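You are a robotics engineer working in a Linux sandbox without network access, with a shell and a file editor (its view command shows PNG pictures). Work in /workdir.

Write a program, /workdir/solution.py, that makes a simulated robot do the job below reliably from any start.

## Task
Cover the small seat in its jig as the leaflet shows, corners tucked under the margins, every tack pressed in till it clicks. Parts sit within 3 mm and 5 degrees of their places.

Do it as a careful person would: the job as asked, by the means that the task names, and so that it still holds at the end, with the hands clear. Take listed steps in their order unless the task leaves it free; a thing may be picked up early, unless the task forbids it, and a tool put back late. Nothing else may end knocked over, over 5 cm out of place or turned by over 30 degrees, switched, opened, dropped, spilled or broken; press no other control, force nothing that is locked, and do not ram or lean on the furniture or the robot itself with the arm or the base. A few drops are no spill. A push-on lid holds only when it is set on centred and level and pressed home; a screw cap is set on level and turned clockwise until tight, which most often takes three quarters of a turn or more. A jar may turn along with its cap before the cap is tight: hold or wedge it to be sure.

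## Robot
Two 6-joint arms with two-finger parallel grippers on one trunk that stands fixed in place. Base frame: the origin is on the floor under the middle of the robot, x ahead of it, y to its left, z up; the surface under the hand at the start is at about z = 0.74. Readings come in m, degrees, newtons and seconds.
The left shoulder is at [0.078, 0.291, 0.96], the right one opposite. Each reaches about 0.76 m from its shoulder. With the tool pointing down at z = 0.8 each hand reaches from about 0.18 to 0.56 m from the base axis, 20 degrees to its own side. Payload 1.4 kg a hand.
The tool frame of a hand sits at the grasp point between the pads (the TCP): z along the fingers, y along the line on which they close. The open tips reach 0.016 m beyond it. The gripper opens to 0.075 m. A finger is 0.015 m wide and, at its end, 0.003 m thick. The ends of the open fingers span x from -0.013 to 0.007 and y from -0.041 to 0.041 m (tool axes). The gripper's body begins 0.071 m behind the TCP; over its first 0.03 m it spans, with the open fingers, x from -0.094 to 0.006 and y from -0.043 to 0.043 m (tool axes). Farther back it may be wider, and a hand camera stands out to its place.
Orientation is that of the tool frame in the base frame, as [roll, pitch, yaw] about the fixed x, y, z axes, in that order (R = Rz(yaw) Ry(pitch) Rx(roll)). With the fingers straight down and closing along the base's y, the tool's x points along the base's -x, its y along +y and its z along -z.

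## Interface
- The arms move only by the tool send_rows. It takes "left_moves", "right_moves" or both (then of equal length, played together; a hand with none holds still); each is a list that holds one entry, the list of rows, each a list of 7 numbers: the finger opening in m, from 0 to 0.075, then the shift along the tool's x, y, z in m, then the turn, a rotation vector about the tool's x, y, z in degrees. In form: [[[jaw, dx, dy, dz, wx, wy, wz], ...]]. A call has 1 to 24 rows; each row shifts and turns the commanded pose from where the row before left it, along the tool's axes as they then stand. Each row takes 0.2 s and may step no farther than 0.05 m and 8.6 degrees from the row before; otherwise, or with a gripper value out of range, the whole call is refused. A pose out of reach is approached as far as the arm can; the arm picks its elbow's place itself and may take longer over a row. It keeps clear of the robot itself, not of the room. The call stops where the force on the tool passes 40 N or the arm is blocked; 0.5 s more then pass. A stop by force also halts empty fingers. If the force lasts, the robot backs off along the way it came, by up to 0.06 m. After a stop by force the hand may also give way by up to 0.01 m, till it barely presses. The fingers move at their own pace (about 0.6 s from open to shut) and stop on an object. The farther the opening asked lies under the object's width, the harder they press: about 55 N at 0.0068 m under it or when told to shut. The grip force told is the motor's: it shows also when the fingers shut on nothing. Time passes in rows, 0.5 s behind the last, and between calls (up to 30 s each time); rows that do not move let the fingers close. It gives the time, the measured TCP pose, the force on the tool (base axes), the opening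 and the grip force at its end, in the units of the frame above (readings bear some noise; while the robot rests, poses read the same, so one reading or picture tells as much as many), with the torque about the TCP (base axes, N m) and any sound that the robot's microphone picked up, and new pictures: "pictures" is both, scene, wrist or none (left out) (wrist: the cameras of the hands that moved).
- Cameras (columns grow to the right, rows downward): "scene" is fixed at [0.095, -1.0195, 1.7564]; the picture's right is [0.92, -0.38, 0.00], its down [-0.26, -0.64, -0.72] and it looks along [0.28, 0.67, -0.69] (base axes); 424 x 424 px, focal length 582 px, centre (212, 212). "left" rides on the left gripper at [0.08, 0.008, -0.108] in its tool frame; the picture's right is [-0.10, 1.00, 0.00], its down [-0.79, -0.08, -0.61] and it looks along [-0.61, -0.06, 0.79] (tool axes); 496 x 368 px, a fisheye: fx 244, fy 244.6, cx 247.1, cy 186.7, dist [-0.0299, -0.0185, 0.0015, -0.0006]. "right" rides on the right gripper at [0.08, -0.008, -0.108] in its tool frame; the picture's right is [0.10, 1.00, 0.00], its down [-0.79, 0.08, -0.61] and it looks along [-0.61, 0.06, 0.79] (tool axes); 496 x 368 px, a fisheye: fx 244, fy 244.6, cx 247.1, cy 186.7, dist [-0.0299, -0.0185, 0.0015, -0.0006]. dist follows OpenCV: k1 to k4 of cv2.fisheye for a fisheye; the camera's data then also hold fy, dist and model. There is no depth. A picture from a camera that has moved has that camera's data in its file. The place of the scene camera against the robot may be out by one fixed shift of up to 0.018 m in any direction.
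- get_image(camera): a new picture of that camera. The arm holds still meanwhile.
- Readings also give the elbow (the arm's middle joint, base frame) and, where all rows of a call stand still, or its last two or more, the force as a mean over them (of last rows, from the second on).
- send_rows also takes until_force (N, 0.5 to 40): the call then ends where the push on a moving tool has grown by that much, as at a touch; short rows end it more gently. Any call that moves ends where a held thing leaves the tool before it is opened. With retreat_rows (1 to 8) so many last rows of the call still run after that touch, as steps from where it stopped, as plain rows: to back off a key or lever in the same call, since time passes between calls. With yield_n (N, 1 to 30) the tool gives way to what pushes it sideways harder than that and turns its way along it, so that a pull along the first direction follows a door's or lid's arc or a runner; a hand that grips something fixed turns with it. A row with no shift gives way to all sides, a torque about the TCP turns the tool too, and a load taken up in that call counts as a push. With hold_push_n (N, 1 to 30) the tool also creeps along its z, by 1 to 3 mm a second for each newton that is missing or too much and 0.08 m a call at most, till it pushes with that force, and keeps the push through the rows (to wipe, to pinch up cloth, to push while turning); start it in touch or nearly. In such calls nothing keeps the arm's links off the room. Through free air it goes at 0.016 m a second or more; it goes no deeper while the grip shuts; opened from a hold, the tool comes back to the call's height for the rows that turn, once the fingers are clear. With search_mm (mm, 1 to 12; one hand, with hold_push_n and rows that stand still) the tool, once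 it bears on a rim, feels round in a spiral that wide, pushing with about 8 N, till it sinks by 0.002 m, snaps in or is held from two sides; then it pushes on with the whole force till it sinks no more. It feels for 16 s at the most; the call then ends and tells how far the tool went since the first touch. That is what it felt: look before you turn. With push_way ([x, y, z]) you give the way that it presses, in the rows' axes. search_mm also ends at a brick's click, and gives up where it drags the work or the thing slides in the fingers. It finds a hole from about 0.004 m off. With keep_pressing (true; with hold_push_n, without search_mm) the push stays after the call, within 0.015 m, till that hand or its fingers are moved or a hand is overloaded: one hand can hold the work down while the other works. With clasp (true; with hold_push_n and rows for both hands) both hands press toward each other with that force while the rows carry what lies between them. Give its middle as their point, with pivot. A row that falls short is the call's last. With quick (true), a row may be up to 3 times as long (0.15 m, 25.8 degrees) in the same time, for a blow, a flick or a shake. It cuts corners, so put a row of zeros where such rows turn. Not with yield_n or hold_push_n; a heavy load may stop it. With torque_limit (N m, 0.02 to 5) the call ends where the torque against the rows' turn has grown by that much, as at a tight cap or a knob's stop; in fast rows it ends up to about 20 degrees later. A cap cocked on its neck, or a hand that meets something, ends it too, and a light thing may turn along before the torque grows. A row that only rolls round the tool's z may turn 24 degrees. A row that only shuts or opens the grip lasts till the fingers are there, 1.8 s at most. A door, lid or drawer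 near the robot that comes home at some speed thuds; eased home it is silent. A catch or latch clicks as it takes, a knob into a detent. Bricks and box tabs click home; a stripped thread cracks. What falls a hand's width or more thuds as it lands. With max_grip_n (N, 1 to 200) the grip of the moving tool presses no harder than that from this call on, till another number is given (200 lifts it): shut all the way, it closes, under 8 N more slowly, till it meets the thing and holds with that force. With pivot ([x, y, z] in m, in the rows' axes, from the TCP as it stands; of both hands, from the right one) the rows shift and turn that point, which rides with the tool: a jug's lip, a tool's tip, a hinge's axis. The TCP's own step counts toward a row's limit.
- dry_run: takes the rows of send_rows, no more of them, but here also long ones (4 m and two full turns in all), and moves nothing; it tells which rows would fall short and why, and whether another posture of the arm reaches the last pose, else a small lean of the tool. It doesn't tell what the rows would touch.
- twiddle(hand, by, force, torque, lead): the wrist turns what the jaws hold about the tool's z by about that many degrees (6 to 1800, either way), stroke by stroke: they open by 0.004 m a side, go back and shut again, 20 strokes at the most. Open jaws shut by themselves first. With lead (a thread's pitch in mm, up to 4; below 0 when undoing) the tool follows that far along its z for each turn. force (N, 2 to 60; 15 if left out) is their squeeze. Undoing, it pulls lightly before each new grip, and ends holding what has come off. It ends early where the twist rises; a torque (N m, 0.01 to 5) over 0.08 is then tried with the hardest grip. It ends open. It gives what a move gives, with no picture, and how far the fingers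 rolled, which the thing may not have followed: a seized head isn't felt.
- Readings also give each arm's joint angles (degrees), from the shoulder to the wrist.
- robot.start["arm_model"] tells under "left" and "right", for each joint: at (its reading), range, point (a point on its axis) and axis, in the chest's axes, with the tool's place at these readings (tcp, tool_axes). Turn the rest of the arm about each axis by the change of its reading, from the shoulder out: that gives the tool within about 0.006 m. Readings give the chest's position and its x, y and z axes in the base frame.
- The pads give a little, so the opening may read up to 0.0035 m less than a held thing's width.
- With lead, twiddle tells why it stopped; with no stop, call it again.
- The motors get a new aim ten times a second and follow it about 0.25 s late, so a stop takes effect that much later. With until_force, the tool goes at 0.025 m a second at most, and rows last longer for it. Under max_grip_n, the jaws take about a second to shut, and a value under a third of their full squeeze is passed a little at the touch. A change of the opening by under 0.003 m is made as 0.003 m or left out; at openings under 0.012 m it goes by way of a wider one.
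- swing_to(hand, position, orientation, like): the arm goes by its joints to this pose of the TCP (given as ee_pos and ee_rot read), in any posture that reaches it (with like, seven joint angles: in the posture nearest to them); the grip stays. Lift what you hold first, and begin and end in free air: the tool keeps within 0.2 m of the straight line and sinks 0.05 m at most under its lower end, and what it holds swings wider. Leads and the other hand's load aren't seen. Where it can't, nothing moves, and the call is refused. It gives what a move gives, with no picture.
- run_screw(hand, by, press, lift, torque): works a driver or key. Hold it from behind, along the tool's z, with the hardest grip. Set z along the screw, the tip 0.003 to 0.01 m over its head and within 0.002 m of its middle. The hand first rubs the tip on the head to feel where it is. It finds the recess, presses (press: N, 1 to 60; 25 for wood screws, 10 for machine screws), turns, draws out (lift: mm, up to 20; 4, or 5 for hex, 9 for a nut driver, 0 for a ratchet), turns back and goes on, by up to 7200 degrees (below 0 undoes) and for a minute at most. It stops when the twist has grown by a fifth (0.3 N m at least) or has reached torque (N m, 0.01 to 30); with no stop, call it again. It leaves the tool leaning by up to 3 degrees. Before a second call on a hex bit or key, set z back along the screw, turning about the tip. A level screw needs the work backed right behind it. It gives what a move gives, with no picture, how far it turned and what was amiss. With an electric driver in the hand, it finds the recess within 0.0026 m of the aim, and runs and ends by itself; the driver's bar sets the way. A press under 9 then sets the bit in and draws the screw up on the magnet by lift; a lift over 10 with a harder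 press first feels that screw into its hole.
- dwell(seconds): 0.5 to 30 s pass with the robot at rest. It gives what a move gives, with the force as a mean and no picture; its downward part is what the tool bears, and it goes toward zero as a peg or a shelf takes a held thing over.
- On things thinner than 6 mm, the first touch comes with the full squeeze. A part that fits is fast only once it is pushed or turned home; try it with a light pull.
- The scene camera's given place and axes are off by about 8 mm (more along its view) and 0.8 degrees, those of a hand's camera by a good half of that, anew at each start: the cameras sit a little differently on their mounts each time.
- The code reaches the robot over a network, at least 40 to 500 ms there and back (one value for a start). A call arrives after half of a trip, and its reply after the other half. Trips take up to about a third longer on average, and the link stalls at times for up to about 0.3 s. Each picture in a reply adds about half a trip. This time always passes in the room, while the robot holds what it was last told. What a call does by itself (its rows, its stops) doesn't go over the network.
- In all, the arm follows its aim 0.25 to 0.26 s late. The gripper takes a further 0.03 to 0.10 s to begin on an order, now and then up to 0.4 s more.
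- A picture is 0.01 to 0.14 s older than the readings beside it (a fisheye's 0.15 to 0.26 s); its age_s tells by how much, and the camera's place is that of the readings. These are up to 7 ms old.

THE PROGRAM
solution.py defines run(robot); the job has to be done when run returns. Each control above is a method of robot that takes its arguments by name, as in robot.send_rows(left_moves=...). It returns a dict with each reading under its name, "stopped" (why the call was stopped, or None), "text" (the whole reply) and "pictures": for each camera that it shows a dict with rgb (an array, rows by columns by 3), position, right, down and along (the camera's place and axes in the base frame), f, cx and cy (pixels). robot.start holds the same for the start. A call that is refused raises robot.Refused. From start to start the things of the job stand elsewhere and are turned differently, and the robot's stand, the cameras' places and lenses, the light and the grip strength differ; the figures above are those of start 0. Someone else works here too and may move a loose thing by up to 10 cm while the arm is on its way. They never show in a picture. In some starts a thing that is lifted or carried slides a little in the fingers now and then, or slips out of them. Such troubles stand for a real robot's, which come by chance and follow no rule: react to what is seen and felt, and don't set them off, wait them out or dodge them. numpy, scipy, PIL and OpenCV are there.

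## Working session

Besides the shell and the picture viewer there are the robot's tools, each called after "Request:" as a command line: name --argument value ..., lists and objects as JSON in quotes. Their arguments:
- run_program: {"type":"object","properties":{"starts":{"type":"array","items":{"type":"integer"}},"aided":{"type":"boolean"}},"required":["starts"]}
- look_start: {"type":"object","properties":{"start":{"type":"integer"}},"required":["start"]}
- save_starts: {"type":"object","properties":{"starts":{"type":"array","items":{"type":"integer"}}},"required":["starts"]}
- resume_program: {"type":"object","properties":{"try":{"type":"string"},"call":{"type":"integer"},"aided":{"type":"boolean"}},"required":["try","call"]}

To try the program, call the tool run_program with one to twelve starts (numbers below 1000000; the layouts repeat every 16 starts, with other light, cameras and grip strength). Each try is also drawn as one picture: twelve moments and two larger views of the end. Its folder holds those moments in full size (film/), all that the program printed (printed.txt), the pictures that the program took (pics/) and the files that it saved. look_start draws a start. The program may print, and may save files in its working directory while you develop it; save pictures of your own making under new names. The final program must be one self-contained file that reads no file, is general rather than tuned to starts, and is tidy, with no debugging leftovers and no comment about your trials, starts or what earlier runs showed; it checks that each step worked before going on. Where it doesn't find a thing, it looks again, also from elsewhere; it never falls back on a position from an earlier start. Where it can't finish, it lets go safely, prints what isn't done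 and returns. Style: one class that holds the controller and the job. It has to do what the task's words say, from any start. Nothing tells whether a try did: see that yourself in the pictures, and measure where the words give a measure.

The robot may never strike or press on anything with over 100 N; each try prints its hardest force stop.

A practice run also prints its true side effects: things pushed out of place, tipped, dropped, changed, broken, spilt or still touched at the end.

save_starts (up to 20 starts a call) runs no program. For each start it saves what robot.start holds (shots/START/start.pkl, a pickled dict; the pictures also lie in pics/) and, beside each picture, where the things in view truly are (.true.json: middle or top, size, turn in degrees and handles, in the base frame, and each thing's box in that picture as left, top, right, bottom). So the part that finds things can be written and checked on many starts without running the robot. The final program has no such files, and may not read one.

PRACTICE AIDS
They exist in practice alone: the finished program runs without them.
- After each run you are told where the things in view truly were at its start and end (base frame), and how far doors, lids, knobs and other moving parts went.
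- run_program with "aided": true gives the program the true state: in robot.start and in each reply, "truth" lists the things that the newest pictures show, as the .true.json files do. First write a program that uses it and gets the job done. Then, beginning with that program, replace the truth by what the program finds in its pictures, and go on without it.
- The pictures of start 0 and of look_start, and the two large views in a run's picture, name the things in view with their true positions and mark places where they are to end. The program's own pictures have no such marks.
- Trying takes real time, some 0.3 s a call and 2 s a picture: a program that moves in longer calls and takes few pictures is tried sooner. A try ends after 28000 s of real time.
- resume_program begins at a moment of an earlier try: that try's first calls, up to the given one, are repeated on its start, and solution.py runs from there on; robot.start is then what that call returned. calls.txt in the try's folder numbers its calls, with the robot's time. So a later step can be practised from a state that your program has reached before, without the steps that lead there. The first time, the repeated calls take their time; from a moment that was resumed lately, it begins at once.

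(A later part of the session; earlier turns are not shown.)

View /workdir/v/a.png

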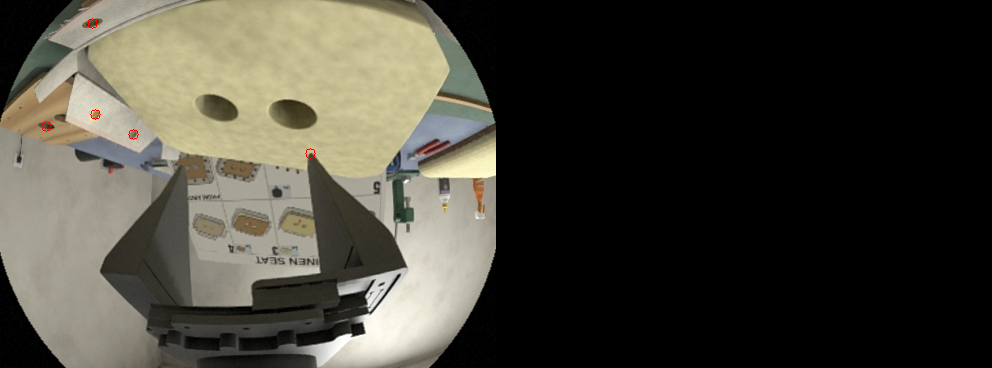

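```bash
cd /workdir && wc core.py && sed -n 1,520p core.py
```

```text
  1891  12513 102889 core.py
from itertools import chain, islice, product, tee
from types import SimpleNamespace as Bag

import cv2
import numpy as np
from scipy.linalg import block_diag, solve_triangular
from scipy.ndimage import distance_transform_cdt
from scipy.spatial.transform import Rotation

SIDES = ('left', 'right')
JOINTS = [0, 1, 3, 4, 5, 6]
UP = np.array([0., 0., 1.])
SHELF = np.array([0.175, 0., 0.852])

# The jig's frame: origin on the mat under the middle of the seat, x away from the robot, z up.
RACK_HOLES = np.array([(-0.145, s * 0.305 + k * 0.045, 0.015) for s in (1, -1) for k in range(-2, 3)])
PLY_HOLES = np.array([(s * 0.076, k * 0.06, 0.) for s in (1, -1) for k in (-1, 0, 1)]
                     + [(s * 0.03, k * 0.101, 0.) for s in (1, -1) for k in (1, -1)])

FINGER_HOLES = np.array([(0., 0.029, 0.), (0., -0.029, 0.)])
FINGER_HOLE_RADIUS, EYELET_RADIUS, EYELET_OUT, FLAP_LENGTH = 0.016, 0.0057, 0.0205, 0.035
LEANS = [(0, 0, 0)] + [(0, k, 0) for k in (-21, -14, -7, 7, 14, 21)] + [(k, 0, 0) for k in (-16, -8, 8, 16)]
SLAB_CORNERS = np.array([(i * 0.094, k * 0.119, 0.) for i in (1, -1) for k in (1, -1)])
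CIRCLE = np.array([(np.cos(a), np.sin(a)) for a in np.arange(32) * np.pi / 16])
TABLE, TABLE_EDGE, TABLE_END, MAT_FRONT, MAT_BACK, MAT_SIDE = -0.012, -0.236, -0.495, -0.21, 0.15, 0.44
FIXTURES = [(TABLE_EDGE, 1, TABLE_END, 1, -1, TABLE), (MAT_FRONT, MAT_BACK, -MAT_SIDE, MAT_SIDE, -1, 0),
            (-0.157, -0.133, 0.1925, 0.4175, -1, 0.015), (-0.157, -0.133, -0.4175, -0.1925, -1, 0.015),
            (0.16, 1, -0.22, 0.22, -1, 0.06), (0.185, 1, -0.22, 0.22, -1, 0.14), (0.22, 1, -0.22, 0.22, -1, 0.32),
            (-0.112, 0.112, -0.137, 0.137, -1, 0.046),
            *((x - 0.008, x + 0.008, y - 0.11, y + 0.11, -1, 0.008) for x in (-0.035, 0.085) for y in (0.305, -0.305))]
MAT_COLOUR = np.array([74., 90., 78.], np.float32)
HEAD_RADIUS, HEAD_HALF, PIN_RADIUS, PIN_END = 0.008, 0.004, 0.0018, 0.018
GRIP_WIDTHS = {'head': 0.015, 'pin': 0.0028, 'ends': 0.021}
STEEP, CARRY, RIM, TACK_TOP = 33, 0.098, 0.046, 0.058
TACK_GROUNDS = [(-0.14, 0.09), (-0.14, 0.27), (-0.14, 0.44), (0.02, 0.42), (0.02, 0.22), (0., 0.04), (-0.1, 0.57)]
SURVEY = [(-0.05, 0.3, 0.13, 0, 5), (-0.12, 0.3, 0.09, 0, 0), (-0.11, 0.28, 0.1, 60, 10), (-0.11, 0.3, 0.1, -70, 5),
          (-0.03, 0.305, 0.1, 0, 25), (-0.13, 0.22, 0.09, -20, -15), (-0.1, 0.16, 0.14, -50, 10),
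          (-0.08, 0.08, 0.16, -35, 25), (-0.03, 0.04, 0.14, -25, 38)]
PITCHES = (0, 15, -15, 30, -30, 40, 47)
FEELERS = 0.001 * np.array([(0, 0), (2.5, 0), (-2.5, 0), (0, 2.5), (0, -2.5), (5, 0), (-5, 0)])
RUN_UPS = 0.001 * np.array([(9, 0), (12, -2), (15, 2), (19, -3), (24, 0)])
FINGERTIP = np.array([0.005, 0., 0.0165])

# A finger's outline in the tool's axes: x, z and its thickness there.
FINGER = np.array([(0.006, -0.051, 0.023), (0.006, -0.03, 0.014), (0.006, -0.015, 0.008), (0.006, -0.006, 0.006),
                   (0.006, 0., 0.0045), (0.006, 0.005, 0.0037), (0.006, 0.01, 0.003), (0.006, 0.0145, 0.0025),
                   (0.002, 0.0165, 0.0025), (-0.004, 0.0165, 0.0025), (-0.009, 0.014, 0.0025), (-0.013, 0.011, 0.003),
                   (-0.018, 0.007, 0.0035), (-0.024, 0.002, 0.0045), (-0.033, -0.005, 0.006), (-0.048, -0.017, 0.009),
                   (-0.07, -0.034, 0.016), (-0.092, -0.051, 0.023)])
SHUT_FINGERS = np.vstack([np.linspace(a, b, 6)[:, [0, 2, 1]] * [1, side, 1] for a, b in zip(FINGER, FINGER[1:])
                          for side in (1, -1)])
# Balls (x, y, z, radius) that cover the rest of the hand: the rail, the motor, the wrist and the camera.
HAND = np.array([(x, y, -0.08, 0.02) for x in (-0.012, -0.044, -0.078) for y in (-0.032, 0, 0.032)]
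                + [(-0.044, 0, -0.125, 0.036), (-0.044, 0, -0.19, 0.055), (0.086, 0, -0.117, 0.012)]
                + [(x, 0, -0.12, 0.008) for x in (0.01, 0.035, 0.06)])

# An arm's errors: joint zeros, camera shift and turn, base shift and tilt, sag, link lengths, play, lens.
ZERO, SHIFT, TURN, BASE, TILT, SAG, LINK, PLAY, LENS = (
    slice(a, b) for a, b in zip((0, 6, 9, 12, 15, 17, 21, 23, 26), (6, 9, 12, 15, 17, 21, 23, 26, 29)))
ARM_PRIOR = np.r_[np.zeros(17), np.radians([0.03, 0.1, 0.8, 0.8]), 0, 0, np.radians([0.11, 0.04, 0.04]), 0, 0.5, 0.5]
ARM_SPREAD = np.r_[np.radians([2, 1, 1, 1.5, 1.5, 4]), 0.005, 0.003, 0.006, np.radians([0.4] * 3), [0.015] * 3,
                   np.radians([1, 1]), np.radians([0.08, 0.12, 0.4, 1]), 0.001, 0.001, np.radians([0.05] * 3),
                   0.002, 0.4, 0.4]
QUIVER = np.radians([1.8, 2.4, 1.2])
SLACK = np.radians([0.06, 0.04, 0.05, 0.1, 0.08, 0.08])


def unit(v):
    v = np.asarray(v, float)
    return v / np.linalg.norm(v, axis=-1, keepdims=True)


def skew(v):
    return np.array([[0, -v[2], v[1]], [v[2], 0, -v[0]], [-v[1], v[0], 0]])


def turn(v):
    """The rotation matrix of a rotation vector."""
    return cv2.Rodrigues(np.asarray(v, float))[0]


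def rotvec(rot):
    return Rotation.from_matrix(rot).as_rotvec()


def squared(rot):
    u, _, v = np.linalg.svd(rot)
    return u @ v


def about_z(degrees):
    return turn(UP * np.radians(degrees))


def wrap(degrees):
    return (degrees + 180) % 360 - 180


def bearing(v):
    return np.degrees(np.arctan2(v[1], v[0]))


def attitude(yaw=0., pitch=0., roll=0.):
    """A tool that faces along yaw, its fingers swung forward by pitch and to the right by roll."""
    return (about_z(yaw) @ turn([-np.radians(roll), 0, 0]) @ turn([0, -np.radians(pitch), 0])
            @ np.diag([-1., 1., -1.]))


def forward(arm, q):
    """Tool place and axes, joint points and joint axes at the joint angles q (radians)."""
    rot, shift, points, axes = np.eye(3), np.zeros(3), [], []
    for point, axis, angle in zip(arm.points, arm.axes, q - arm.q0):
        points.append(rot @ point + shift)
        axes.append(rot @ axis)
        rot = rot @ turn(axis * angle)
        shift = points[-1] - rot @ point
    return rot @ arm.tcp + shift, rot @ arm.tool, np.array(points), np.array(axes)


def inverse(arm, pos, rot, q):
    """Joint angles near q for a tool pose, or None."""
    last = np.inf
    for _ in range(40):
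        p, r, points, axes = forward(arm, q)
        miss = np.r_[pos - p, 0.2 * rotvec(rot @ r.T)]
        size = np.linalg.norm(miss)
        if size < 2e-5:
            return q
        if abs(last - size) < 1e-5:
            break
        last = size
        jac = np.vstack([np.cross(axes, p - points).T, 0.2 * axes.T])
        step = np.linalg.solve(jac.T @ jac + 1e-6 * np.eye(6), jac.T @ miss)
        q = np.clip(q + step * min(1, 0.5 / np.abs(step).max()), arm.low, arm.high)
    return None


def weight_torques(rot, points, axes):
    """About what the arm's own weight puts on joints two to five."""
    masses = [((points[1] + points[2]) / 2, 1.3), ((points[2] + points[3]) / 2, 1.0), (points[3], 0.4),
              (points[4], 0.4), (points[5] + 0.03 * rot[:, 2], 0.7)]
    torques = []
    for j in range(1, 5):
        lever = sum(mass * (place - points[j]) for place, mass in masses[j - 1:])
        torques.append(9.81 * (axes[j, 1] * lever[0] - axes[j, 0] * lever[1]))
    return np.array(torques)


def to_pixels(lens, points):
    """Pixels of points that are given in the camera's axes."""
    r = np.hypot(points[..., 0], points[..., 1]) + 1e-12
    angle = np.arctan2(r, points[..., 2])
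    if lens.dist is None:
        bent = np.tan(np.minimum(angle, 1.5))
    else:
        bent = angle * np.polyval(np.r_[lens.dist[::-1], 1], np.minimum(angle, 1.6) ** 2)
    return points[..., :2] * (bent / r)[..., None] * lens.focal + lens.centre


def to_rays(lens, pixels):
    m = (np.asarray(pixels, float) - lens.centre) / lens.focal
    bent = np.linalg.norm(m, axis=-1) + 1e-12
    angle = np.arctan(bent)
    if lens.dist is not None:
        for _ in range(8):
            angle = bent / np.polyval(np.r_[lens.dist[::-1], 1], angle ** 2)
    return np.concatenate([m * (np.sin(angle) / bent)[..., None], np.cos(angle)[..., None]], -1)


def project(view, points):
    return to_pixels(view.lens, (np.asarray(points, float) - view.pos) @ view.rot)


def on_level(view, pixels, z):
    rays = to_rays(view.lens, pixels) @ view.rot.T
    return view.pos + rays * ((z - view.pos[2]) / np.minimum(rays[..., 2], -1e-6))[..., None]


def sample(image, pixels):
    flat = np.asarray(pixels, np.float32).reshape(-1, 2)
    grid = np.resize(flat, (-(-len(flat) // 1024), 1024, 2))
    values = cv2.remap(image, grid, None, cv2.INTER_LINEAR)
    return values.reshape(-1, *image.shape[2:])[:len(flat)].reshape(*np.shape(pixels)[:-1], *image.shape[2:])


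def wood_holes(rgb):
    """Middles of the small dark spots that have wood all round."""
    red = rgb[..., 0]
    ground = cv2.blur(cv2.morphologyEx(rgb, cv2.MORPH_CLOSE, cv2.getStructuringElement(cv2.MORPH_ELLIPSE, (17, 17))),
                      (5, 5))
    woody = (ground[..., 0] > 1.1 * ground[..., 1]) & (ground[..., 1] > 1.15 * ground[..., 2]) & (ground[..., 0] > 40)
    count, labels, boxes, _ = cv2.connectedComponentsWithStats(((red < 0.7 * ground[..., 0]) & woody).astype(np.uint8))
    found = []
    for i in range(1, count):
        x, y, w, h, area = boxes[i]
        if area < 3 or max(w, h) > 18 or min(x, y, red.shape[1] - x - w, red.shape[0] - y - h) < 4:
            continue
        window = np.s_[y - 3:y + h + 3, x - 3:x + w + 3]
        spot = (labels[window] == i).astype(np.uint8)
        inner = cv2.dilate(spot, np.ones((3, 3)))
        ring = rgb[window][cv2.dilate(spot, np.ones((5, 5))) > inner]
        level = np.median(ring[:, 0]) + 1e-6
        wood = (ring[:, 0] > 1.08 * ring[:, 1]) & (ring[:, 1] > 1.12 * ring[:, 2])
        weight = np.clip(0.92 - red[window] / level, 0, 0.45) * inner
        if wood.mean() > 0.95 and ring[:, 0].min() > 0.7 * level and weight.sum() > 1:
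            rows, columns = np.mgrid[window]
            found.append([(weight * columns).sum() / weight.sum(), (weight * rows).sum() / weight.sum()])
    return np.array(found).reshape(-1, 2)


def match_pattern(pattern, seen, turns, reach, tolerance):
    """Lay a flat pattern on seen points: (score, pairs, turn, shift) of the best fit."""
    best = (0, [], 0, np.zeros(2))
    middle = pattern.mean(0)
    for angle in turns if len(seen) else ():
        turned = (pattern - middle) @ about_z(angle)[:2, :2].T + middle
        offsets = seen[None] - turned[:, None]
        shifts = offsets.reshape(-1, 2)
        shifts = shifts[np.linalg.norm(shifts, axis=1) < reach]
        if not len(shifts):
            continue
        gaps = np.linalg.norm(offsets[None] - shifts[:, None, None], axis=-1)
        scores = np.clip(1 - (gaps.min(2) / tolerance) ** 2, 0, 1).sum(1) - 0.3 * np.linalg.norm(shifts, axis=1) / reach
        k = scores.argmax()
        if scores[k] > best[0]:
            pairs = [(i, row.argmin()) for i, row in enumerate(gaps[k]) if row.min() < tolerance]
            best = (scores[k], pairs, angle, shifts[k])
    return best


def ramp(values, low, high):
    return np.clip((values - low) / (high - low), 0, 1)


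def looks_like(stuff, rgb):
    """From 0 to 1, how well colours fit foam, ply or linen."""
    red, green, blue = np.moveaxis(np.log(rgb + 4), -1, 0)
    if stuff == 'foam':
        return ramp(green - blue, 0.15, 0.25) * ramp(np.abs(red - green), 0.17, 0.12) * ramp(green, 3.9, 4.3)
    if stuff == 'ply':
        return ramp(red - blue, 0.36, 0.5) * ramp(red - green, 0.1, 0.17) * ramp(red, 3.7, 4.1)
    return ramp(np.abs(red - blue), 0.42, 0.3) * ramp(red - green, -0.12, -0.07) * ramp(green, 3.7, 4.1)


def ring_map(view, centre, axes, radius, reach, stuff):
    """Places in a plane round a centre, and how much each looks like the middle of a round opening in some stuff."""
    size = int(8 * reach / radius) + 1
    places = centre + np.mgrid[-size - 10:size + 11, -size - 10:size + 11].transpose(1, 2, 0) @ axes * radius / 8
    pixels = project(view, places)
    rgb, free = sample(view.rgb, pixels), sample(view.free, pixels)
    colour, weight = np.log(rgb + 10), looks_like(stuff, rgb) * free
    total = 0
    for way in CIRCLE:
        inner, outer = (np.s_[i:i + 2 * size + 1, k:k + 2 * size + 1]
                        for i, k in (10 + np.round(r * way).astype(int) for r in (6.3, 9.9)))
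        total += weight[outer] * free[inner] * np.tanh(np.linalg.norm(colour[outer] - colour[inner], axis=-1) / 0.35)
    return places[10:-10, 10:-10].reshape(-1, 3), cv2.blur(total / len(CIRCLE), (2, 2)).ravel()


def ring_middle(view, centre, axes, radius):
    """The exact middle of a round edge and the share of it that shows."""
    radii = radius * np.linspace(0.6, 1.4, 33)
    middles = (radii[1:] + radii[:-1]) / 2
    for width in (0.3, 0.2, 0.2):
        pixels = project(view, centre + radii[:, None, None] * (CIRCLE @ axes))
        rgb = sample(view.rgb, pixels)
        slopes = np.linalg.norm(np.diff(rgb, axis=0), axis=-1) * np.exp(-((middles / radius - 1) / width) ** 2 / 2)[:, None]
        edges = middles @ slopes ** 4 / ((slopes ** 4).sum(0) + 1e-9) - radius
        shows = sample(view.free, pixels[8:-8]).all(0) & (slopes.sum(0) > 0.1 * np.linalg.norm(rgb[-1], axis=-1))
        weights, design = 1. * shows, np.c_[CIRCLE, np.ones(len(CIRCLE))]
        for _ in range(4):
            fit = np.linalg.solve((design.T * weights) @ design + np.diag([0.01, 0.01, 3]), (design.T * weights) @ edges)
            weights = shows / (1 + ((edges - design @ fit) / 0.0005) ** 2)
        centre = centre + fit[:2] @ axes
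    return centre, weights.mean()


def outline_fit(view, slab, pos, rot):
    """Correct a slab's pose by its outline in a picture; None if too little of the outline fits."""
    stuff = looks_like(slab.name, cv2.GaussianBlur(view.rgb, (0, 0), 0.7)).astype(np.float32)
    sides = [(way, half, length) for way, half, length in zip(np.eye(3)[:2], slab.half, slab.half[::-1] - 0.03)]
    outward = np.array([sign * way for way, _, _ in sides for sign in (1, -1) for _ in range(15)])
    edges = np.array([sign * half * way + along * np.cross(UP, way) for way, half, length in sides for sign in (1, -1)
                      for along in np.linspace(-length, length, 15)])
    fit = np.zeros(6)
    for reach in (40, 30, 18, 10, 6, 6):
        spread = np.array([0.004, 1e-5, 0.001, 1e-4, 0.1, 1e-4] if reach > 10 else [0.004, 0.001, 0.002, 0.005, 0.1, 0.01])
        middle, axes = pos + fit[:3], turn(fit[3:]) @ rot
        faced = ((axes.T @ (view.pos - middle) - edges) * outward).sum(1) > 0
        points = middle + (edges - np.outer(faced, slab.thickness * UP)) @ axes.T
        pixels = project(view, points)
        slopes = np.stack([project(view, points + step) - pixels for step in 1e-6 * np.eye(3)], -1) / 1e-6
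        normals = unit(np.einsum('nij,nj->ni', slopes, np.cross(UP, outward) @ axes.T))[:, ::-1] * [1, -1]
        normals *= np.sign(((pixels - project(view, middle)) * normals).sum(1))[:, None]
        steps = np.arange(-reach - 3, reach + 3.1, 0.5)
        lines = pixels[:, None] + steps[:, None] * normals[:, None]
        values, free = sample(stuff, lines), sample(view.free, lines)
        falls = (values[:, :-8] - values[:, 8:]) * free[:, :-8] * free[:, 8:]
        falls = cv2.blur(falls, (7, 1)) * (1 - 0.3 * np.abs(steps[4:-4]) / reach)
        pulls = np.einsum('ni,nij->nj', normals, slopes)
        jac = np.c_[pulls, np.cross(points - middle, pulls)]
        miss, step = steps[4:-4][falls.argmax(1)], np.zeros(6)
        for blur in (reach, reach / 3, reach / 6):
            weights = (falls.max(1) > 0.4) / (1 + ((miss - jac @ step) / blur) ** 2) ** 2
            normal = (jac.T * weights) @ jac + np.diag(spread ** -2.)
            step = np.linalg.solve(normal, (jac.T * weights) @ miss - fit / spread ** 2)
        fit += step
    return (pos + fit[:3], turn(fit[3:]) @ rot) if weights.sum() > 15 else None


def hand_balls(jaw):
    """The hand as balls (x, y, z, radius) in the tool's axes."""
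    x, z, thickness = FINGER.T
    return np.vstack([np.c_[x, side * (jaw / 2 + part * thickness), z, 0 * z] for side in (1, -1) for part in (0, 1)]
                     + [HAND])


def slab_hold(pitch, roll, depth):
    """The tool's pose over the middle of a slab's top that has the fingertips in the middle of its holes."""
    rot = attitude(0, pitch, roll)
    outline = FINGER[:, :2] @ rot[:, ::2].T
    rim = outline[:, 2].min() + depth
    lowest = outline[:, 2].argmin()
    ends = [[np.interp(rim, half[:, 2], half[:, k]) for k in range(3)] for half in (outline[lowest:], outline[lowest::-1])]
    return -np.mean(ends, 0), rot


def bounds(points, margin):
    """The box under and round some points."""
    low, high = np.min(points, 0) - margin, np.max(points, 0) + margin
    return low[0], high[0], low[1], high[1], -1, high[2]


def box_gaps(points, boxes):
    """Distances from points to boxes (x, x, y, y, z, z); below zero inside."""
    outside = np.maximum(boxes[:, 0::2] - points[:, None], points[:, None] - boxes[:, 1::2])
    return np.linalg.norm(np.maximum(outside, 0), axis=-1) + np.minimum(outside.max(-1), 0)


def tack_gaps(points, tack):
    along = (points - tack.head) @ tack.axis
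    across = np.linalg.norm(points - tack.head - along[:, None] * tack.axis, axis=1)
    outside = np.c_[np.abs(along) - HEAD_HALF, across - HEAD_RADIUS]
    head = np.linalg.norm(np.maximum(outside, 0), axis=1) + np.minimum(outside.max(1), 0)
    return np.minimum(head, np.hypot(along - np.clip(along, 0, PIN_END - PIN_RADIUS), across) - PIN_RADIUS)


def tack_extent(axis, way):
    """How far a tack reaches from the middle of its head along a direction."""
    share = axis @ way
    return max(HEAD_HALF * abs(share) + HEAD_RADIUS * np.sqrt(max(1 - share ** 2, 0)), PIN_END * share)


def finger_extent(rot, way):
    """How far the fingers reach from the tool's point along a direction."""
    return (FINGER[:, :2] @ (way @ rot)[::2]).max()


def tack_axis(yaw, rise):
    yaw, rise = np.radians(yaw), np.radians(rise)
    return np.stack([np.cos(yaw) * np.cos(rise), np.sin(yaw) * np.cos(rise), np.sin(rise) + 0 * yaw], -1)


def lay_pitches(held):
    """The pitches of the hand at which a held tack lies about level, the best first."""
    rises = {pitch: np.degrees(np.arcsin((attitude(0, pitch) @ held.axis)[2])) for pitch in PITCHES}
    return sorted((pitch for pitch in PITCHES if -15 < rises[pitch] < 22), key=lambda pitch: abs(rises[pitch]) // 5)


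def tack_match(patch, heads, axes):
    """How much of a patch each tack pose (the head's middle, the way of the pin) explains; about 1 at best."""
    offsets = heads - patch.eye
    scale = (patch.distance / (offsets @ patch.ray))[:, None]
    spots = (patch.grid[None] - (offsets @ patch.plane.T * scale)[:, None]) / scale[..., None]
    flat = axes @ patch.plane.T + 1e-9
    side_on, facing = np.linalg.norm(flat, axis=1)[:, None], -(axes @ patch.ray)[:, None]
    flat = flat / side_on
    along = spots[..., 0] * flat[:, :1] + spots[..., 1] * flat[:, 1:]
    across = np.abs(spots[..., 1] * flat[:, :1] - spots[..., 0] * flat[:, 1:])
    bulge = np.abs(facing) * np.sqrt(np.maximum(HEAD_RADIUS ** 2 - across ** 2, 0))
    head = ramp(np.maximum(across - HEAD_RADIUS, np.abs(along) - HEAD_HALF * side_on - bulge), 0.0007, -0.0007)
    nearest = np.clip(along, HEAD_HALF * side_on, (PIN_END - PIN_RADIUS) * side_on)
    pin = ramp(np.hypot(along - nearest, across) - PIN_RADIUS, 0.0007, -0.0007)
    pin = pin * (1 - head * (facing < 0))
    return (head * (1 - pin)) @ patch.head + pin @ patch.pin


def make_flap(name, pivot, inward, half):
    """A piece of linen that turns about a level line: upright at 0 degrees, folded in at 90."""
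    pivot, inward = np.array(pivot, float), unit(inward)
    axis = np.cross(UP, inward)
    holes = np.flatnonzero((PLY_HOLES - pivot) @ inward < 0.021)
    eyelets = np.outer(PLY_HOLES[holes] @ axis, axis) + EYELET_OUT * UP
    return Bag(name=name, pivot=pivot, inward=inward, axis=axis, half=half, holes=holes, eyelets=eyelets, part=None,
               tries=0)


class Trouble(Exception):
    """A step that didn't work."""


class SeatCoverer:
    def __init__(self, robot):
        self.robot = robot
        self.reply = robot.start
        self.arms = {side: self.make_arm(side, k) for k, side in enumerate(SIDES)}
        self.origin, self.heading = np.array([0.5, 0., 0.752]), np.eye(3)
        self.prior, spread = np.tile(ARM_PRIOR, 2), np.tile(ARM_SPREAD, 2)
        self.fit = self.prior.copy()
        self.covariance, self.sureness = np.diag(spread ** 2), np.diag(spread ** -2.)
        self.sightings, self.tacks, self.phantoms, self.active = [], [], [], None
        self.holes, self.misses = ['empty'] * len(PLY_HOLES), np.zeros(len(PLY_HOLES))
        self.boxes = {'anything': [(-0.25, 1, -1, 1, -1, 0.12)]}
        self.foam = Bag(name='foam', part=None, home=np.array([0.025, 0.305, 0.038]), floor=0.004, seated=0.034, thickness=0.03,
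                        half=np.array([0.091, 0.1175]), depth=0.014, squeeze=12, drop=0.016,
                        halfway=np.array([0.007, 0.272, 0.008]))
        self.ply = Bag(name='ply', part=None, home=np.array([0.025, -0.305, 0.017]), floor=0.034, seated=0.043, thickness=0.009,
                       half=np.array([0.0935, 0.119]), depth=0.012, squeeze=35, drop=0.,
                       halfway=np.array([0.007, -0.272, 0.008]), covered=False)
        self.corners = [make_flap(f'{x} {y} corner', (i * 0.085, k * 0.11, 0.044), (-i, -k, 0), 0.01)
                        for x, i in (('back', 1), ('front', -1)) for y, k in (('left', 1), ('right', -1))]
        self.margins = [make_flap('back margin', (0.0965, 0, 0.046), (-1, 0, 0), 0.095),
                        make_flap('left margin', (0, 0.1215, 0.046), (0, -1, 0), 0.07),
                        make_flap('right margin', (0, -0.1215, 0.046), (0, 1, 0), 0.07),
                        make_flap('front margin', (-0.0965, 0, 0.046), (1, 0, 0), 0.095)]
        self.take(robot.start)
        for arm in self.arms.values():
            arm.aim = arm.now.pos, arm.now.rot

    # ---------------------------------------------------------------- the arms and their errors

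    def make_arm(self, side, index):
        start = self.robot.start
        model, picture = start['arm_model'][side], start['pictures'][side]
        chest, axes = np.array(start['chest position']), np.array(start['chest axes']).T
        limits = np.radians(model['range'])[JOINTS]
        arm = Bag(side=side, params=slice(index * len(ARM_PRIOR), (index + 1) * len(ARM_PRIOR)),
                  q0=np.radians(model['at'])[JOINTS], low=limits[:, 0] + 0.03, high=limits[:, 1] - 0.03,
                  points=np.array(model['point'])[JOINTS] @ axes.T + chest,
                  axes=unit(np.array(model['axis'])[JOINTS] @ axes.T), tcp=axes @ model['tcp'] + chest,
                  tool=squared(axes @ np.array(model['tool_axes']).T), now=None, slack=np.zeros(6), slack_at=None,
                  jaw=min(0.075, start[side + '_width']), mat=MAT_COLOUR, held=None)
        arm.low[2] = np.radians(21)
        rot = Rotation.from_euler('xyz', start[side + '_ee_rot'], degrees=True).as_matrix()
        arm.camera_pos = rot.T @ (picture['position'] - np.array(start[side + '_ee_pos']))
        arm.camera_rot = rot.T @ squared(np.array([picture[k] for k in ('right', 'down', 'along')]).T)
        arm.lens = Bag(focal=np.array([picture['f'], picture['fy']]), centre=np.array([picture['cx'], picture['cy']]),
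                       dist=np.array(picture['dist']))
        return arm

    def take(self, reply):
        """Keep the readings of a reply. A snap or a pop comes from the tack nearest to the working hand."""
        self.reply = reply
        for side, arm in self.arms.items():
            q = np.radians(reply[side + '_joint angles'])[JOINTS]
            lag = np.zeros(6) if arm.now is None else np.clip(arm.now.lag + (q - arm.now.q) / np.radians(0.15), -1, 1)
            arm.now = Bag(q=q, lag=lag, pos=np.array(reply[side + '_ee_pos']),
                          rot=Rotation.from_euler('xyz', reply[side + '_ee_rot'], degrees=True).as_matrix())
            arm.width = reply[side + '_width']
        heard = str(reply.get('heard'))
        if self.ply.covered and ('snap' in heard or 'pop' in heard):
            nearest = np.linalg.norm((PLY_HOLES - self.tool(self.active)[0])[:, :2], axis=1).argmin()
            self.holes[nearest] = 'home' if heard.rfind('snap') > heard.rfind('pop') else 'standing'

    def true_tool(self, arm, reading, slack=0.):
        """Where the tool really is in the jig's frame at a reading, and how that depends on the arm's errors."""
        x = self.fit[arm.params]
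        p0, r0, points, axes = forward(arm, reading.q)
        torques = weight_torques(r0, points, axes)
        errors = x[ZERO] + slack
        errors[1:5] += x[SAG] * torques
        errors[[0, 4, 5]] -= x[PLAY] * reading.lag[[0, 4, 5]]
        p1, r1, points, axes = forward(arm, reading.q + errors)
        links = unit(points[2:4] - points[1:3])
        frame = self.heading.T @ turn(np.r_[x[TILT], 0])
        foot = self.heading.T @ (points[0] - self.origin) + x[BASE]
        pos = foot + frame @ (p1 + reading.pos - p0 + x[LINK] @ links - points[0])
        rot = frame @ r1 @ r0.T @ reading.rot
        points, axes = foot + (points - points[0]) @ frame.T, axes @ frame.T
        joints = np.vstack([np.cross(axes, pos - points).T, axes.T])
        jac = np.zeros((6, len(x)))
        jac[:, ZERO], jac[:, SAG] = joints, joints[:, 1:5] * torques
        jac[:, PLAY] = -joints[:, [0, 4, 5]] * reading.lag[[0, 4, 5]]
        jac[:3, BASE], jac[:3, LINK] = np.eye(3), frame @ links.T
        jac[:3, TILT], jac[3:, TILT] = np.cross(self.heading[:2], pos - foot).T, self.heading[:2].T
        return pos, rot, jac

    def slack_near(self, arm, q):
        """The joints' play as last seen; it counts only near that posture."""
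        if arm.slack_at is None:
            return np.zeros(6)
        return arm.slack * np.exp(-np.sum((q - arm.slack_at) ** 2) / 0.3 ** 2)

    def tool(self, arm):
        return self.true_tool(arm, arm.now, self.slack_near(arm, arm.now.q))[:2]

    def posture(self, arm, pos, rot, near=None):
        """The reading at which the tool really has this pose, or None if it is out of reach."""
        want_pos, want_rot = self.origin + self.heading @ pos, self.heading @ rot
        if near is None:
            wrist = want_pos - 0.2 * want_rot[:, 2] - 0.044 * want_rot[:, 0] - arm.points[0]
            swing = np.radians(bearing(wrist))
            roll = np.radians(wrap(bearing([want_rot[1, 1], -want_rot[0, 1]]) - bearing(wrist)))
            sign = np.sign(arm.axes[0, 2])
            q = np.clip([sign * swing, 0.6, 1.4, 0.9, 1.57, -sign * roll], arm.low, arm.high)
            near = Bag(q=q, lag=arm.now.lag)
            near.pos, near.rot = forward(arm, q)[:2]
        wide = Bag(**{**vars(arm), 'low': arm.low - 0.1, 'high': arm.high + 0.1})
        for _ in range(3):
            p, r, _ = self.true_tool(arm, near, self.slack_near(arm, near.q))
            goal_pos = near.pos + self.heading @ (pos - p)
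            goal_rot = self.heading @ rot @ r.T @ self.heading.T @ near.rot
            q = inverse(wide, goal_pos, goal_rot, near.q)
            if q is None:
                return None
            near = Bag(q=q, lag=arm.now.lag, pos=goal_pos, rot=goal_rot)
        return near if np.all(q > arm.low) and np.all(q < arm.high) else None

    def goal(self, arm, pos, rot):
        goal = None if pos is None else self.posture(arm, pos, rot)
```

```bash
cd /workdir && cat devx.py && cat tr.sh o.sh mk.py dbg.py lg.py t42.py
```

```text
import sys, pickle, os, traceback
sys.path.insert(0,os.environ.get('CORE','/workdir'))
from core import *
np.set_printoptions(precision=4,suppress=True,linewidth=200)
class Rec:
    "records calls"
    def __init__(s,robot):
        s.r=robot; s.start=robot.start; s.Refused=robot.Refused; s.log=[('start',{},robot.start)]; s.n=0; s.truth=robot.start.get('truth')
    def __getattr__(s,name):
        def f(**k):
            r=getattr(s.r,name)(**k); s.n+=1
            s.log.append((name,k,{**r,'text':r['text'][-300:] if r.get('stopped') or r.get('heard') else '','pictures':{c:{**p,'rgb':None} for c,p in (r.get('pictures') or {}).items()}}))
            if 'truth' in r: s.truth=r['truth']
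            if r.get('heard') or r.get('stopped'): say(f'   !{s.n}',r.get('heard'),str(r.get('stopped'))[:100],[l for l in r['text'].split('\n') if l.startswith('stops so')])
            return r
        return f
OUT=None
def say(*a):
    global OUT
    if OUT is None: OUT=open('out.txt','w')
    print(*a,file=OUT,flush=True)
class X(SeatCoverer):
    def tru(s,name):
        return [t for t in s.robot.truth if name in t['name']]
    def loc(s,c): return np.array(c)-s.J()
    def rep(s,arm,tag=''):
        p,R=s.tool(arm); r=s.reply
        extra=[l for l in r['text'].split('\n') if not l.startswith(('left','right','chest','time_s'))]
        say(f'#{s.robot.n}',arm.side[0],tag,'t',round(r['time_s']),'p',np.round(p*1000).astype(int),'w',arm.width,)
    def note(s,arm,tag,*a):
        if tag=='held' and a[0] is not None: a=(np.round(a[0][0]*1000,1),np.degrees(rotvec(a[0][1])).round(1))
        if tag in QUIET: return
        if a and isinstance(a[0],Bag):
            p,R=s.tool(arm) if hasattr(a[0],'width') else (0,np.eye(3))
            h=p+R@a[0].head; ax=R@a[0].axis; s.rep(arm,tag+' '+' '.join(str(x) for x in a[1:])+s.near(h+0.007*ax,ax)); return
        s.rep(arm,tag+' '+' '.join(str(x) for x in a))
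        if tag in ('found',): s.slabs()
    def near(s,p,ax=None):
        if s.robot.truth and s.tru('tack'):
            t=min(s.tru('tack'),key=lambda t:np.linalg.norm(s.loc(t['centre'])-p)); return f" | mid {np.round(p*1000).astype(int)} {round(np.degrees(np.arccos(np.clip(-ax[2],-1,1))))} err {np.round((p-s.loc(t['centre']))*1000,1)} {t['tilt']} |"
        return f" | mid {np.round(p*1000).astype(int)} |"
    def flaps(s): say('   flaps',{t['name'].replace(' linen',''):t['now'] for t in s.tru('linen') if 'now' in t})
    def save(s,name):
        d={k:v for k,v in vars(s).items() if k!='robot'}
        pickle.dump((d,s.robot.n),open(name+'.pkl','wb')); say('CHECKPOINT',name,s.robot.n)
    @classmethod
    def load(cls,robot,path):
        s=cls.__new__(cls); d,n=pickle.load(open(path,'rb')); vars(s).update(d); s.robot=robot; robot.n=n
        s.refresh(); return s
    def refresh(s):
        f=SeatCoverer.__new__(SeatCoverer); f.robot=Bag(start=pickle.load(open('/workdir/runs/015_start0/log.pkl','rb'))[0][2]); SeatCoverer.__init__(f,f.robot)
        for k,v in vars(f).items():
            if not hasattr(s,k): setattr(s,k,v)
        for a,b in zip(s.corners+s.margins,f.corners+f.margins): a.holes=b.holes
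        for n in ('foam','ply'):
            for k,v in vars(getattr(f,n)).items():
                if k not in ('part','covered'): setattr(getattr(s,n),k,v)
        s.boxes={k:(v if isinstance(v,list) else [v]) for k,v in s.boxes.items() if k not in ('seat','fixtures')}; s.boxes={'fixtures':FIXTURES,**s.boxes}; s.fixtures=FIXTURES
        for n in ('foam','ply'):
            if s.ply.covered: s.boxes.pop(n,None)
        for fl in s.corners+s.margins:
            if not hasattr(fl,'tries'): fl.tries=0
        for n,a in f.arms.items():
            for k,v in vars(a).items():
                if not hasattr(s.arms[n],k): setattr(s.arms[n],k,v)
    def snap(s,side): return s.robot.get_image(camera=side)
    def learn(s,v,m):
        arm=s.arms[v.side]; p0=s.tool(arm)[0]; n=SeatCoverer.learn(s,v,m)
        if VERB[0]: say('   look',v.side,len(m),n,'jump',np.round((s.tool(arm)[0]-p0)*1000,1))
        return n
    def slabs(s):
        if s.robot.truth: say('      truth',[(t['name'][:9],np.round((np.array(t['centre'])-s.J())*1000).tolist(),t['yaw'],t['tilt']) for t in s.tru('foam')+s.tru('ply')],{t['name'].replace(' linen',''):t['now'] for t in s.tru('linen') if abs(t.get('now',-35)+35)>1})
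    def J(s):
        c=np.array([[x,y,0.752] for x in (0.46,0.51,0.56) for y in (0.02,-0.03,-0.08,-0.13,-0.18)])
        return c[np.linalg.norm(c-s.origin,axis=1).argmin()]
VERB=[1]; QUIET={'held','entry','down','corner','pressed','lifted','carried','over'}
def main(robot,f):
    import core,shutil; core.print=say; shutil.copy(core.__file__,'core.py')
    rec=Rec(robot)
    try: f(rec)
    except Exception: say(traceback.format_exc()); print('EXC')
    finally: pickle.dump(rec.log,open('log.pkl','wb'))
def cam_at(s,arm,cam,R):
    return np.array(cam)-R@arm.camera_pos,R

def draw_tacks(s,views,found,name,K=3):
    ims=[]
    for v,ts in zip(views,found):
        for t in ts:
            c=project(v,t.head); x,y=int(c[0]),int(c[1]); r=30
            im=cv2.getRectSubPix(v.rgb,(2*r+1,2*r+1),(x,y)); im=cv2.resize((255*(im/255)**0.7).astype(np.uint8),None,fx=K,fy=K,interpolation=cv2.INTER_CUBIC)
            e1=unit(np.cross(t.axis,[0.3,0.2,1])); e2=np.cross(t.axis,e1); A=np.linspace(0,2*np.pi,24)[:,None]
            f=lambda P:((project(v,P)-[x-r,y-r]+0.5)*K-0.5).round().astype(np.int32)
            for k in (-1,1):
                for u in f(t.head+k*HEAD_HALF*t.axis+HEAD_RADIUS*(np.cos(A)*e1+np.sin(A)*e2)): cv2.circle(im,tuple(map(int,u)),0,(255,0,0))
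            cv2.polylines(im,[f(t.head+np.outer([HEAD_HALF,PIN_END],t.axis))],False,(255,0,0))
            cv2.putText(im,'%.2f %d %d %d'%(t.score,*(t.head*1000).round()),(0,10),0,0.4,(255,255,0)); ims.append(im)
    while len(ims)%10: ims.append(0*ims[0])
    cv2.imwrite(name,np.vstack([np.hstack(ims[i:i+10]) for i in range(0,len(ims),10)])[...,::-1])

class Replay:
    "plays the replies of a logged run back"
    class Refused(Exception): pass
    def __init__(s,run):
        s.log=pickle.load(open(f'/workdir/runs/{run}/log.pkl','rb')); s.start=s.log[0][2]; s.i=0; s.n=0; s.truth=s.start.get('truth')
        import glob
        P=[p for _,_,r in s.log[1:] for p in (r.get('pictures') or {}).values()]
        F=sorted(glob.glob(f'/workdir/runs/{run}/pics/*.png'),key=lambda f:int(os.path.basename(f).split('_')[0]))
        for p,f in zip(P[::-1],F[::-1]): p['file']=f
    def __getattr__(s,name):
        if name.startswith('__'): raise AttributeError(name)
        def f(**k):
            s.i+=1; s.n+=1
            if s.i>=len(s.log): raise StopIteration
            r=s.log[s.i][2]; s.truth=r.get('truth',s.truth)
            return {**r,'pictures':{c:{**p,'rgb':cv2.imread(p['file'])[...,::-1].copy()} for c,p in (r.get('pictures') or {}).items()}}
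        return f
def show_marks(s,v,marks=None):
    im=(255*(v.rgb/255)**0.8).astype(np.uint8).copy()
    for m in (v.marks if marks is None else marks): cv2.circle(im,tuple(int(round(u)) for u in m[2]),5,(255,0,0),1)
    return im
def tile(ims,cols,name='/workdir/v/a.png'):
    ims=list(ims)
    while len(ims)%cols: ims.append(0*ims[0])
    cv2.imwrite(name,np.vstack([np.hstack(ims[i:i+cols]) for i in range(0,len(ims),cols)])[...,::-1])

class P(X):
    "plays only the pictures of a logged run back"
    def travel(s,*a,**k): pass
    def send(s,*a,**k): return s.reply
    def picture(s,arm):
        r=s.robot
        while True:
            r.i+=1; r.n=r.i; name,k,rep=r.log[r.i]; s.take(rep); r.truth=rep.get('truth',r.truth)
            nxt=r.log[r.i+1] if r.i+1<len(r.log) else None
            if rep.get('pictures') and not (nxt and nxt[1].get('pictures')): break
        side=list(rep['pictures'])[0]
        return s.make_view(s.arms[side],rep['pictures'][side])
#!/bin/bash
# troubles of runs
for d in runs/$1*; do echo "== $d $(grep -c snap $d/out.txt) snaps; $(tail -2 $d/out.txt | head -1 | sed "s/'home'/H/g; s/'empty'/e/g; s/'standing'/S/g; s/, //g" | cut -c1-100)"; grep -v '^#\|^   \|^CHECK\|^\[' $d/out.txt | cut -c1-130| sort | uniq -c | sort -rn; grep '^   !' $d/out.txt | grep -v 'snap None' | cut -c1-110; done
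#!/bin/bash
# show out.txt of a run
for d in runs/$1*; do echo "== $d"; cat $d/out.txt | grep -v '^  File\|^    [a-z~^]\|^Trace\|^ *[~^]*$' | sed 's/drilled s/ply/; s/firm foam/foam/; s/\.0,/,/g; s/\.0\]/]/g; s/  */ /g' | cut -c1-${2:-200} | sed -n "${3:-1,400}p"; done
"mk.py RUN CALL...: replay a run with its own core and save the states after these calls"
import os,sys
run=sys.argv[1]; os.environ['CORE']=f'/workdir/runs/{run}'
from devx import *
import devx,core
core.print=lambda *a:None; devx.say=lambda *a:None; VERB[0]=0
r=Replay(run); want=[int(a) for a in sys.argv[2:]]
class Done(BaseException): pass
class Y(X):
    def take(s,reply):
        X.take(s,reply)
        if r.n in want:
            s.save(f'/workdir/runs/{run}/c{r.n}'); print('saved',r.n,reply['time_s'],'aim off',np.round(s.lag(s.active)*1000) if s.active else '')
        if r.n>=max(want): raise Done
base=f'/workdir/runs/{run}/base.txt'
try:
    if os.path.exists(base):
        s=Y.load(r,open(base).read().strip()); s.set_tacks()
    else: Y(r).run()
except Done: pass
"dbg.py RUN FUNC: replay a run with its own core; save the state and the arguments where FUNC raises Trouble (first of each place)"
import os,sys
run=sys.argv[1]; os.environ['CORE']=f'/workdir/runs/{run}'
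from devx import *
import devx,core
core.print=lambda *a:None; devx.say=lambda *a:None; VERB[0]=0
r=Replay(run); seen=set()
class Y(X): pass
def hook(name):
    f=getattr(X,name)
    def g(s,*a,**k):
        n=r.n
        try: return f(s,*a,**k)
        except Trouble as t:
            key=(name,str(t),)+tuple(tuple(np.round((x if isinstance(x,np.ndarray) else x.head).ravel()[:3]/0.03)) for x in a[:2] if isinstance(x,np.ndarray) or hasattr(x,'head'))
            if key not in seen and r.n==n:
                seen.add(key); s.args=a; s.save(f'/workdir/runs/{run}/{name}{r.n}'); del s.args; print(run,name,r.n,t)
            raise
    setattr(Y,name,g)
for name in sys.argv[2:]: hook(name)
try: Y(r).run()
except StopIteration: print('log ended')
"lg.py RUN from to: replay a run and list calls"
import os,sys,inspect as I
run=sys.argv[1]; os.environ['CORE']=f'/workdir/runs/{run}'; a,b=int(sys.argv[2]),int(sys.argv[3])
from devx import *
import devx,core
core.print=lambda *a:None; devx.say=lambda *a:None; VERB[0]=0
r=Replay(run)
class Done(BaseException): pass
class Y(X):
    def take(s,reply):
        X.take(s,reply)
        if r.n>=a and s.active:
            A=s.active; k=r.log[r.i][1]; rows=(k.get('left_moves') or k.get('right_moves'))[0]
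            who=[f.function for f in I.stack(0)[2:6] if f.function not in('send','<module>','ease')]
            p,R=s.tool(A); T=[t for t in (r.truth or []) if any(n in t['name'] for n in ('tack','foam','ply'))]
            t=min(T,key=lambda t:np.linalg.norm(s.loc(t['centre'])-p)) if T and reply.get('pictures') else None
            f=lambda v:str(np.round(v).astype(int).tolist()).replace(' ','')
            print(r.n,'/'.join(who[:3]),len(rows),'p',f(p*1000),'lag',f(s.lag(A)*1000),round(np.degrees(np.linalg.norm(rotvec(A.aim[1].T@A.now.rot))),1),'q',f(np.degrees(A.now.q)),'F',f(reply[A.side+'_contact_force']),'w',round(A.width*1000,1),reply.get('heard') or '',(reply['stopped'] or '')[:70],(f(s.loc(t['centre'])*1000),t['tilt']) if t else '')
        if r.n>=b: raise Done
base=f'/workdir/runs/{run}/base.txt'
try:
    if os.path.exists(base):
        s=Y.load(r,open(base).read().strip()); s.set_tacks()
    else: Y(r).run()
except Done: pass
"collect (state, view, truth) for slab sightings"
import os,sys
run=sys.argv[1]; os.environ['CORE']=f'/workdir/runs/{run}'
from devx import *
import devx,core,copy
core.print=lambda *a:None; devx.say=lambda *a:None; VERB[0]=0
r=Replay(run); out=[]
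class Y(X):
    def spot_slab(s,view,slab,around):
        ok=X.spot_slab(s,view,slab,around)
        t=[t for t in r.truth if slab.name in t['name']]
        if ok and t: out.append(dict(run=run,n=r.n,view=Bag(**vars(view)),slab=Bag(**vars(slab)),around=around,fit=s.fit[slab.part].copy(),c=s.loc(t[0]['centre']),yaw=t[0]['yaw'],tilt=t[0]['tilt']))
        return ok
    def find_marks(s,view):
        m=X.find_marks(s,view)
        if r.n in (153,154,233,234,235,236): ims.append(show_marks(s,view,m))
        return m
    def set_tacks(s): pass
ims=[]
base=f'/workdir/runs/{run}/base.txt'
try:
    if os.path.exists(base):
        s=Y.load(r,open(base).read().strip()); s.foam.part=None; s.find_slab(s.foam,np.array([0,0,0.04])); s.seat_slab(s.foam)
    else:
        s=Y(r); s.find_jig(); s.survey(); s.seat_slab(s.foam); s.seat_slab(s.ply)
except (StopIteration,Trouble): pass
pickle.dump(out,open(f'v/slabs_{run}.pkl','wb')); print(run,len(out))
if run.startswith('045'): tile(ims[:2],2)
```

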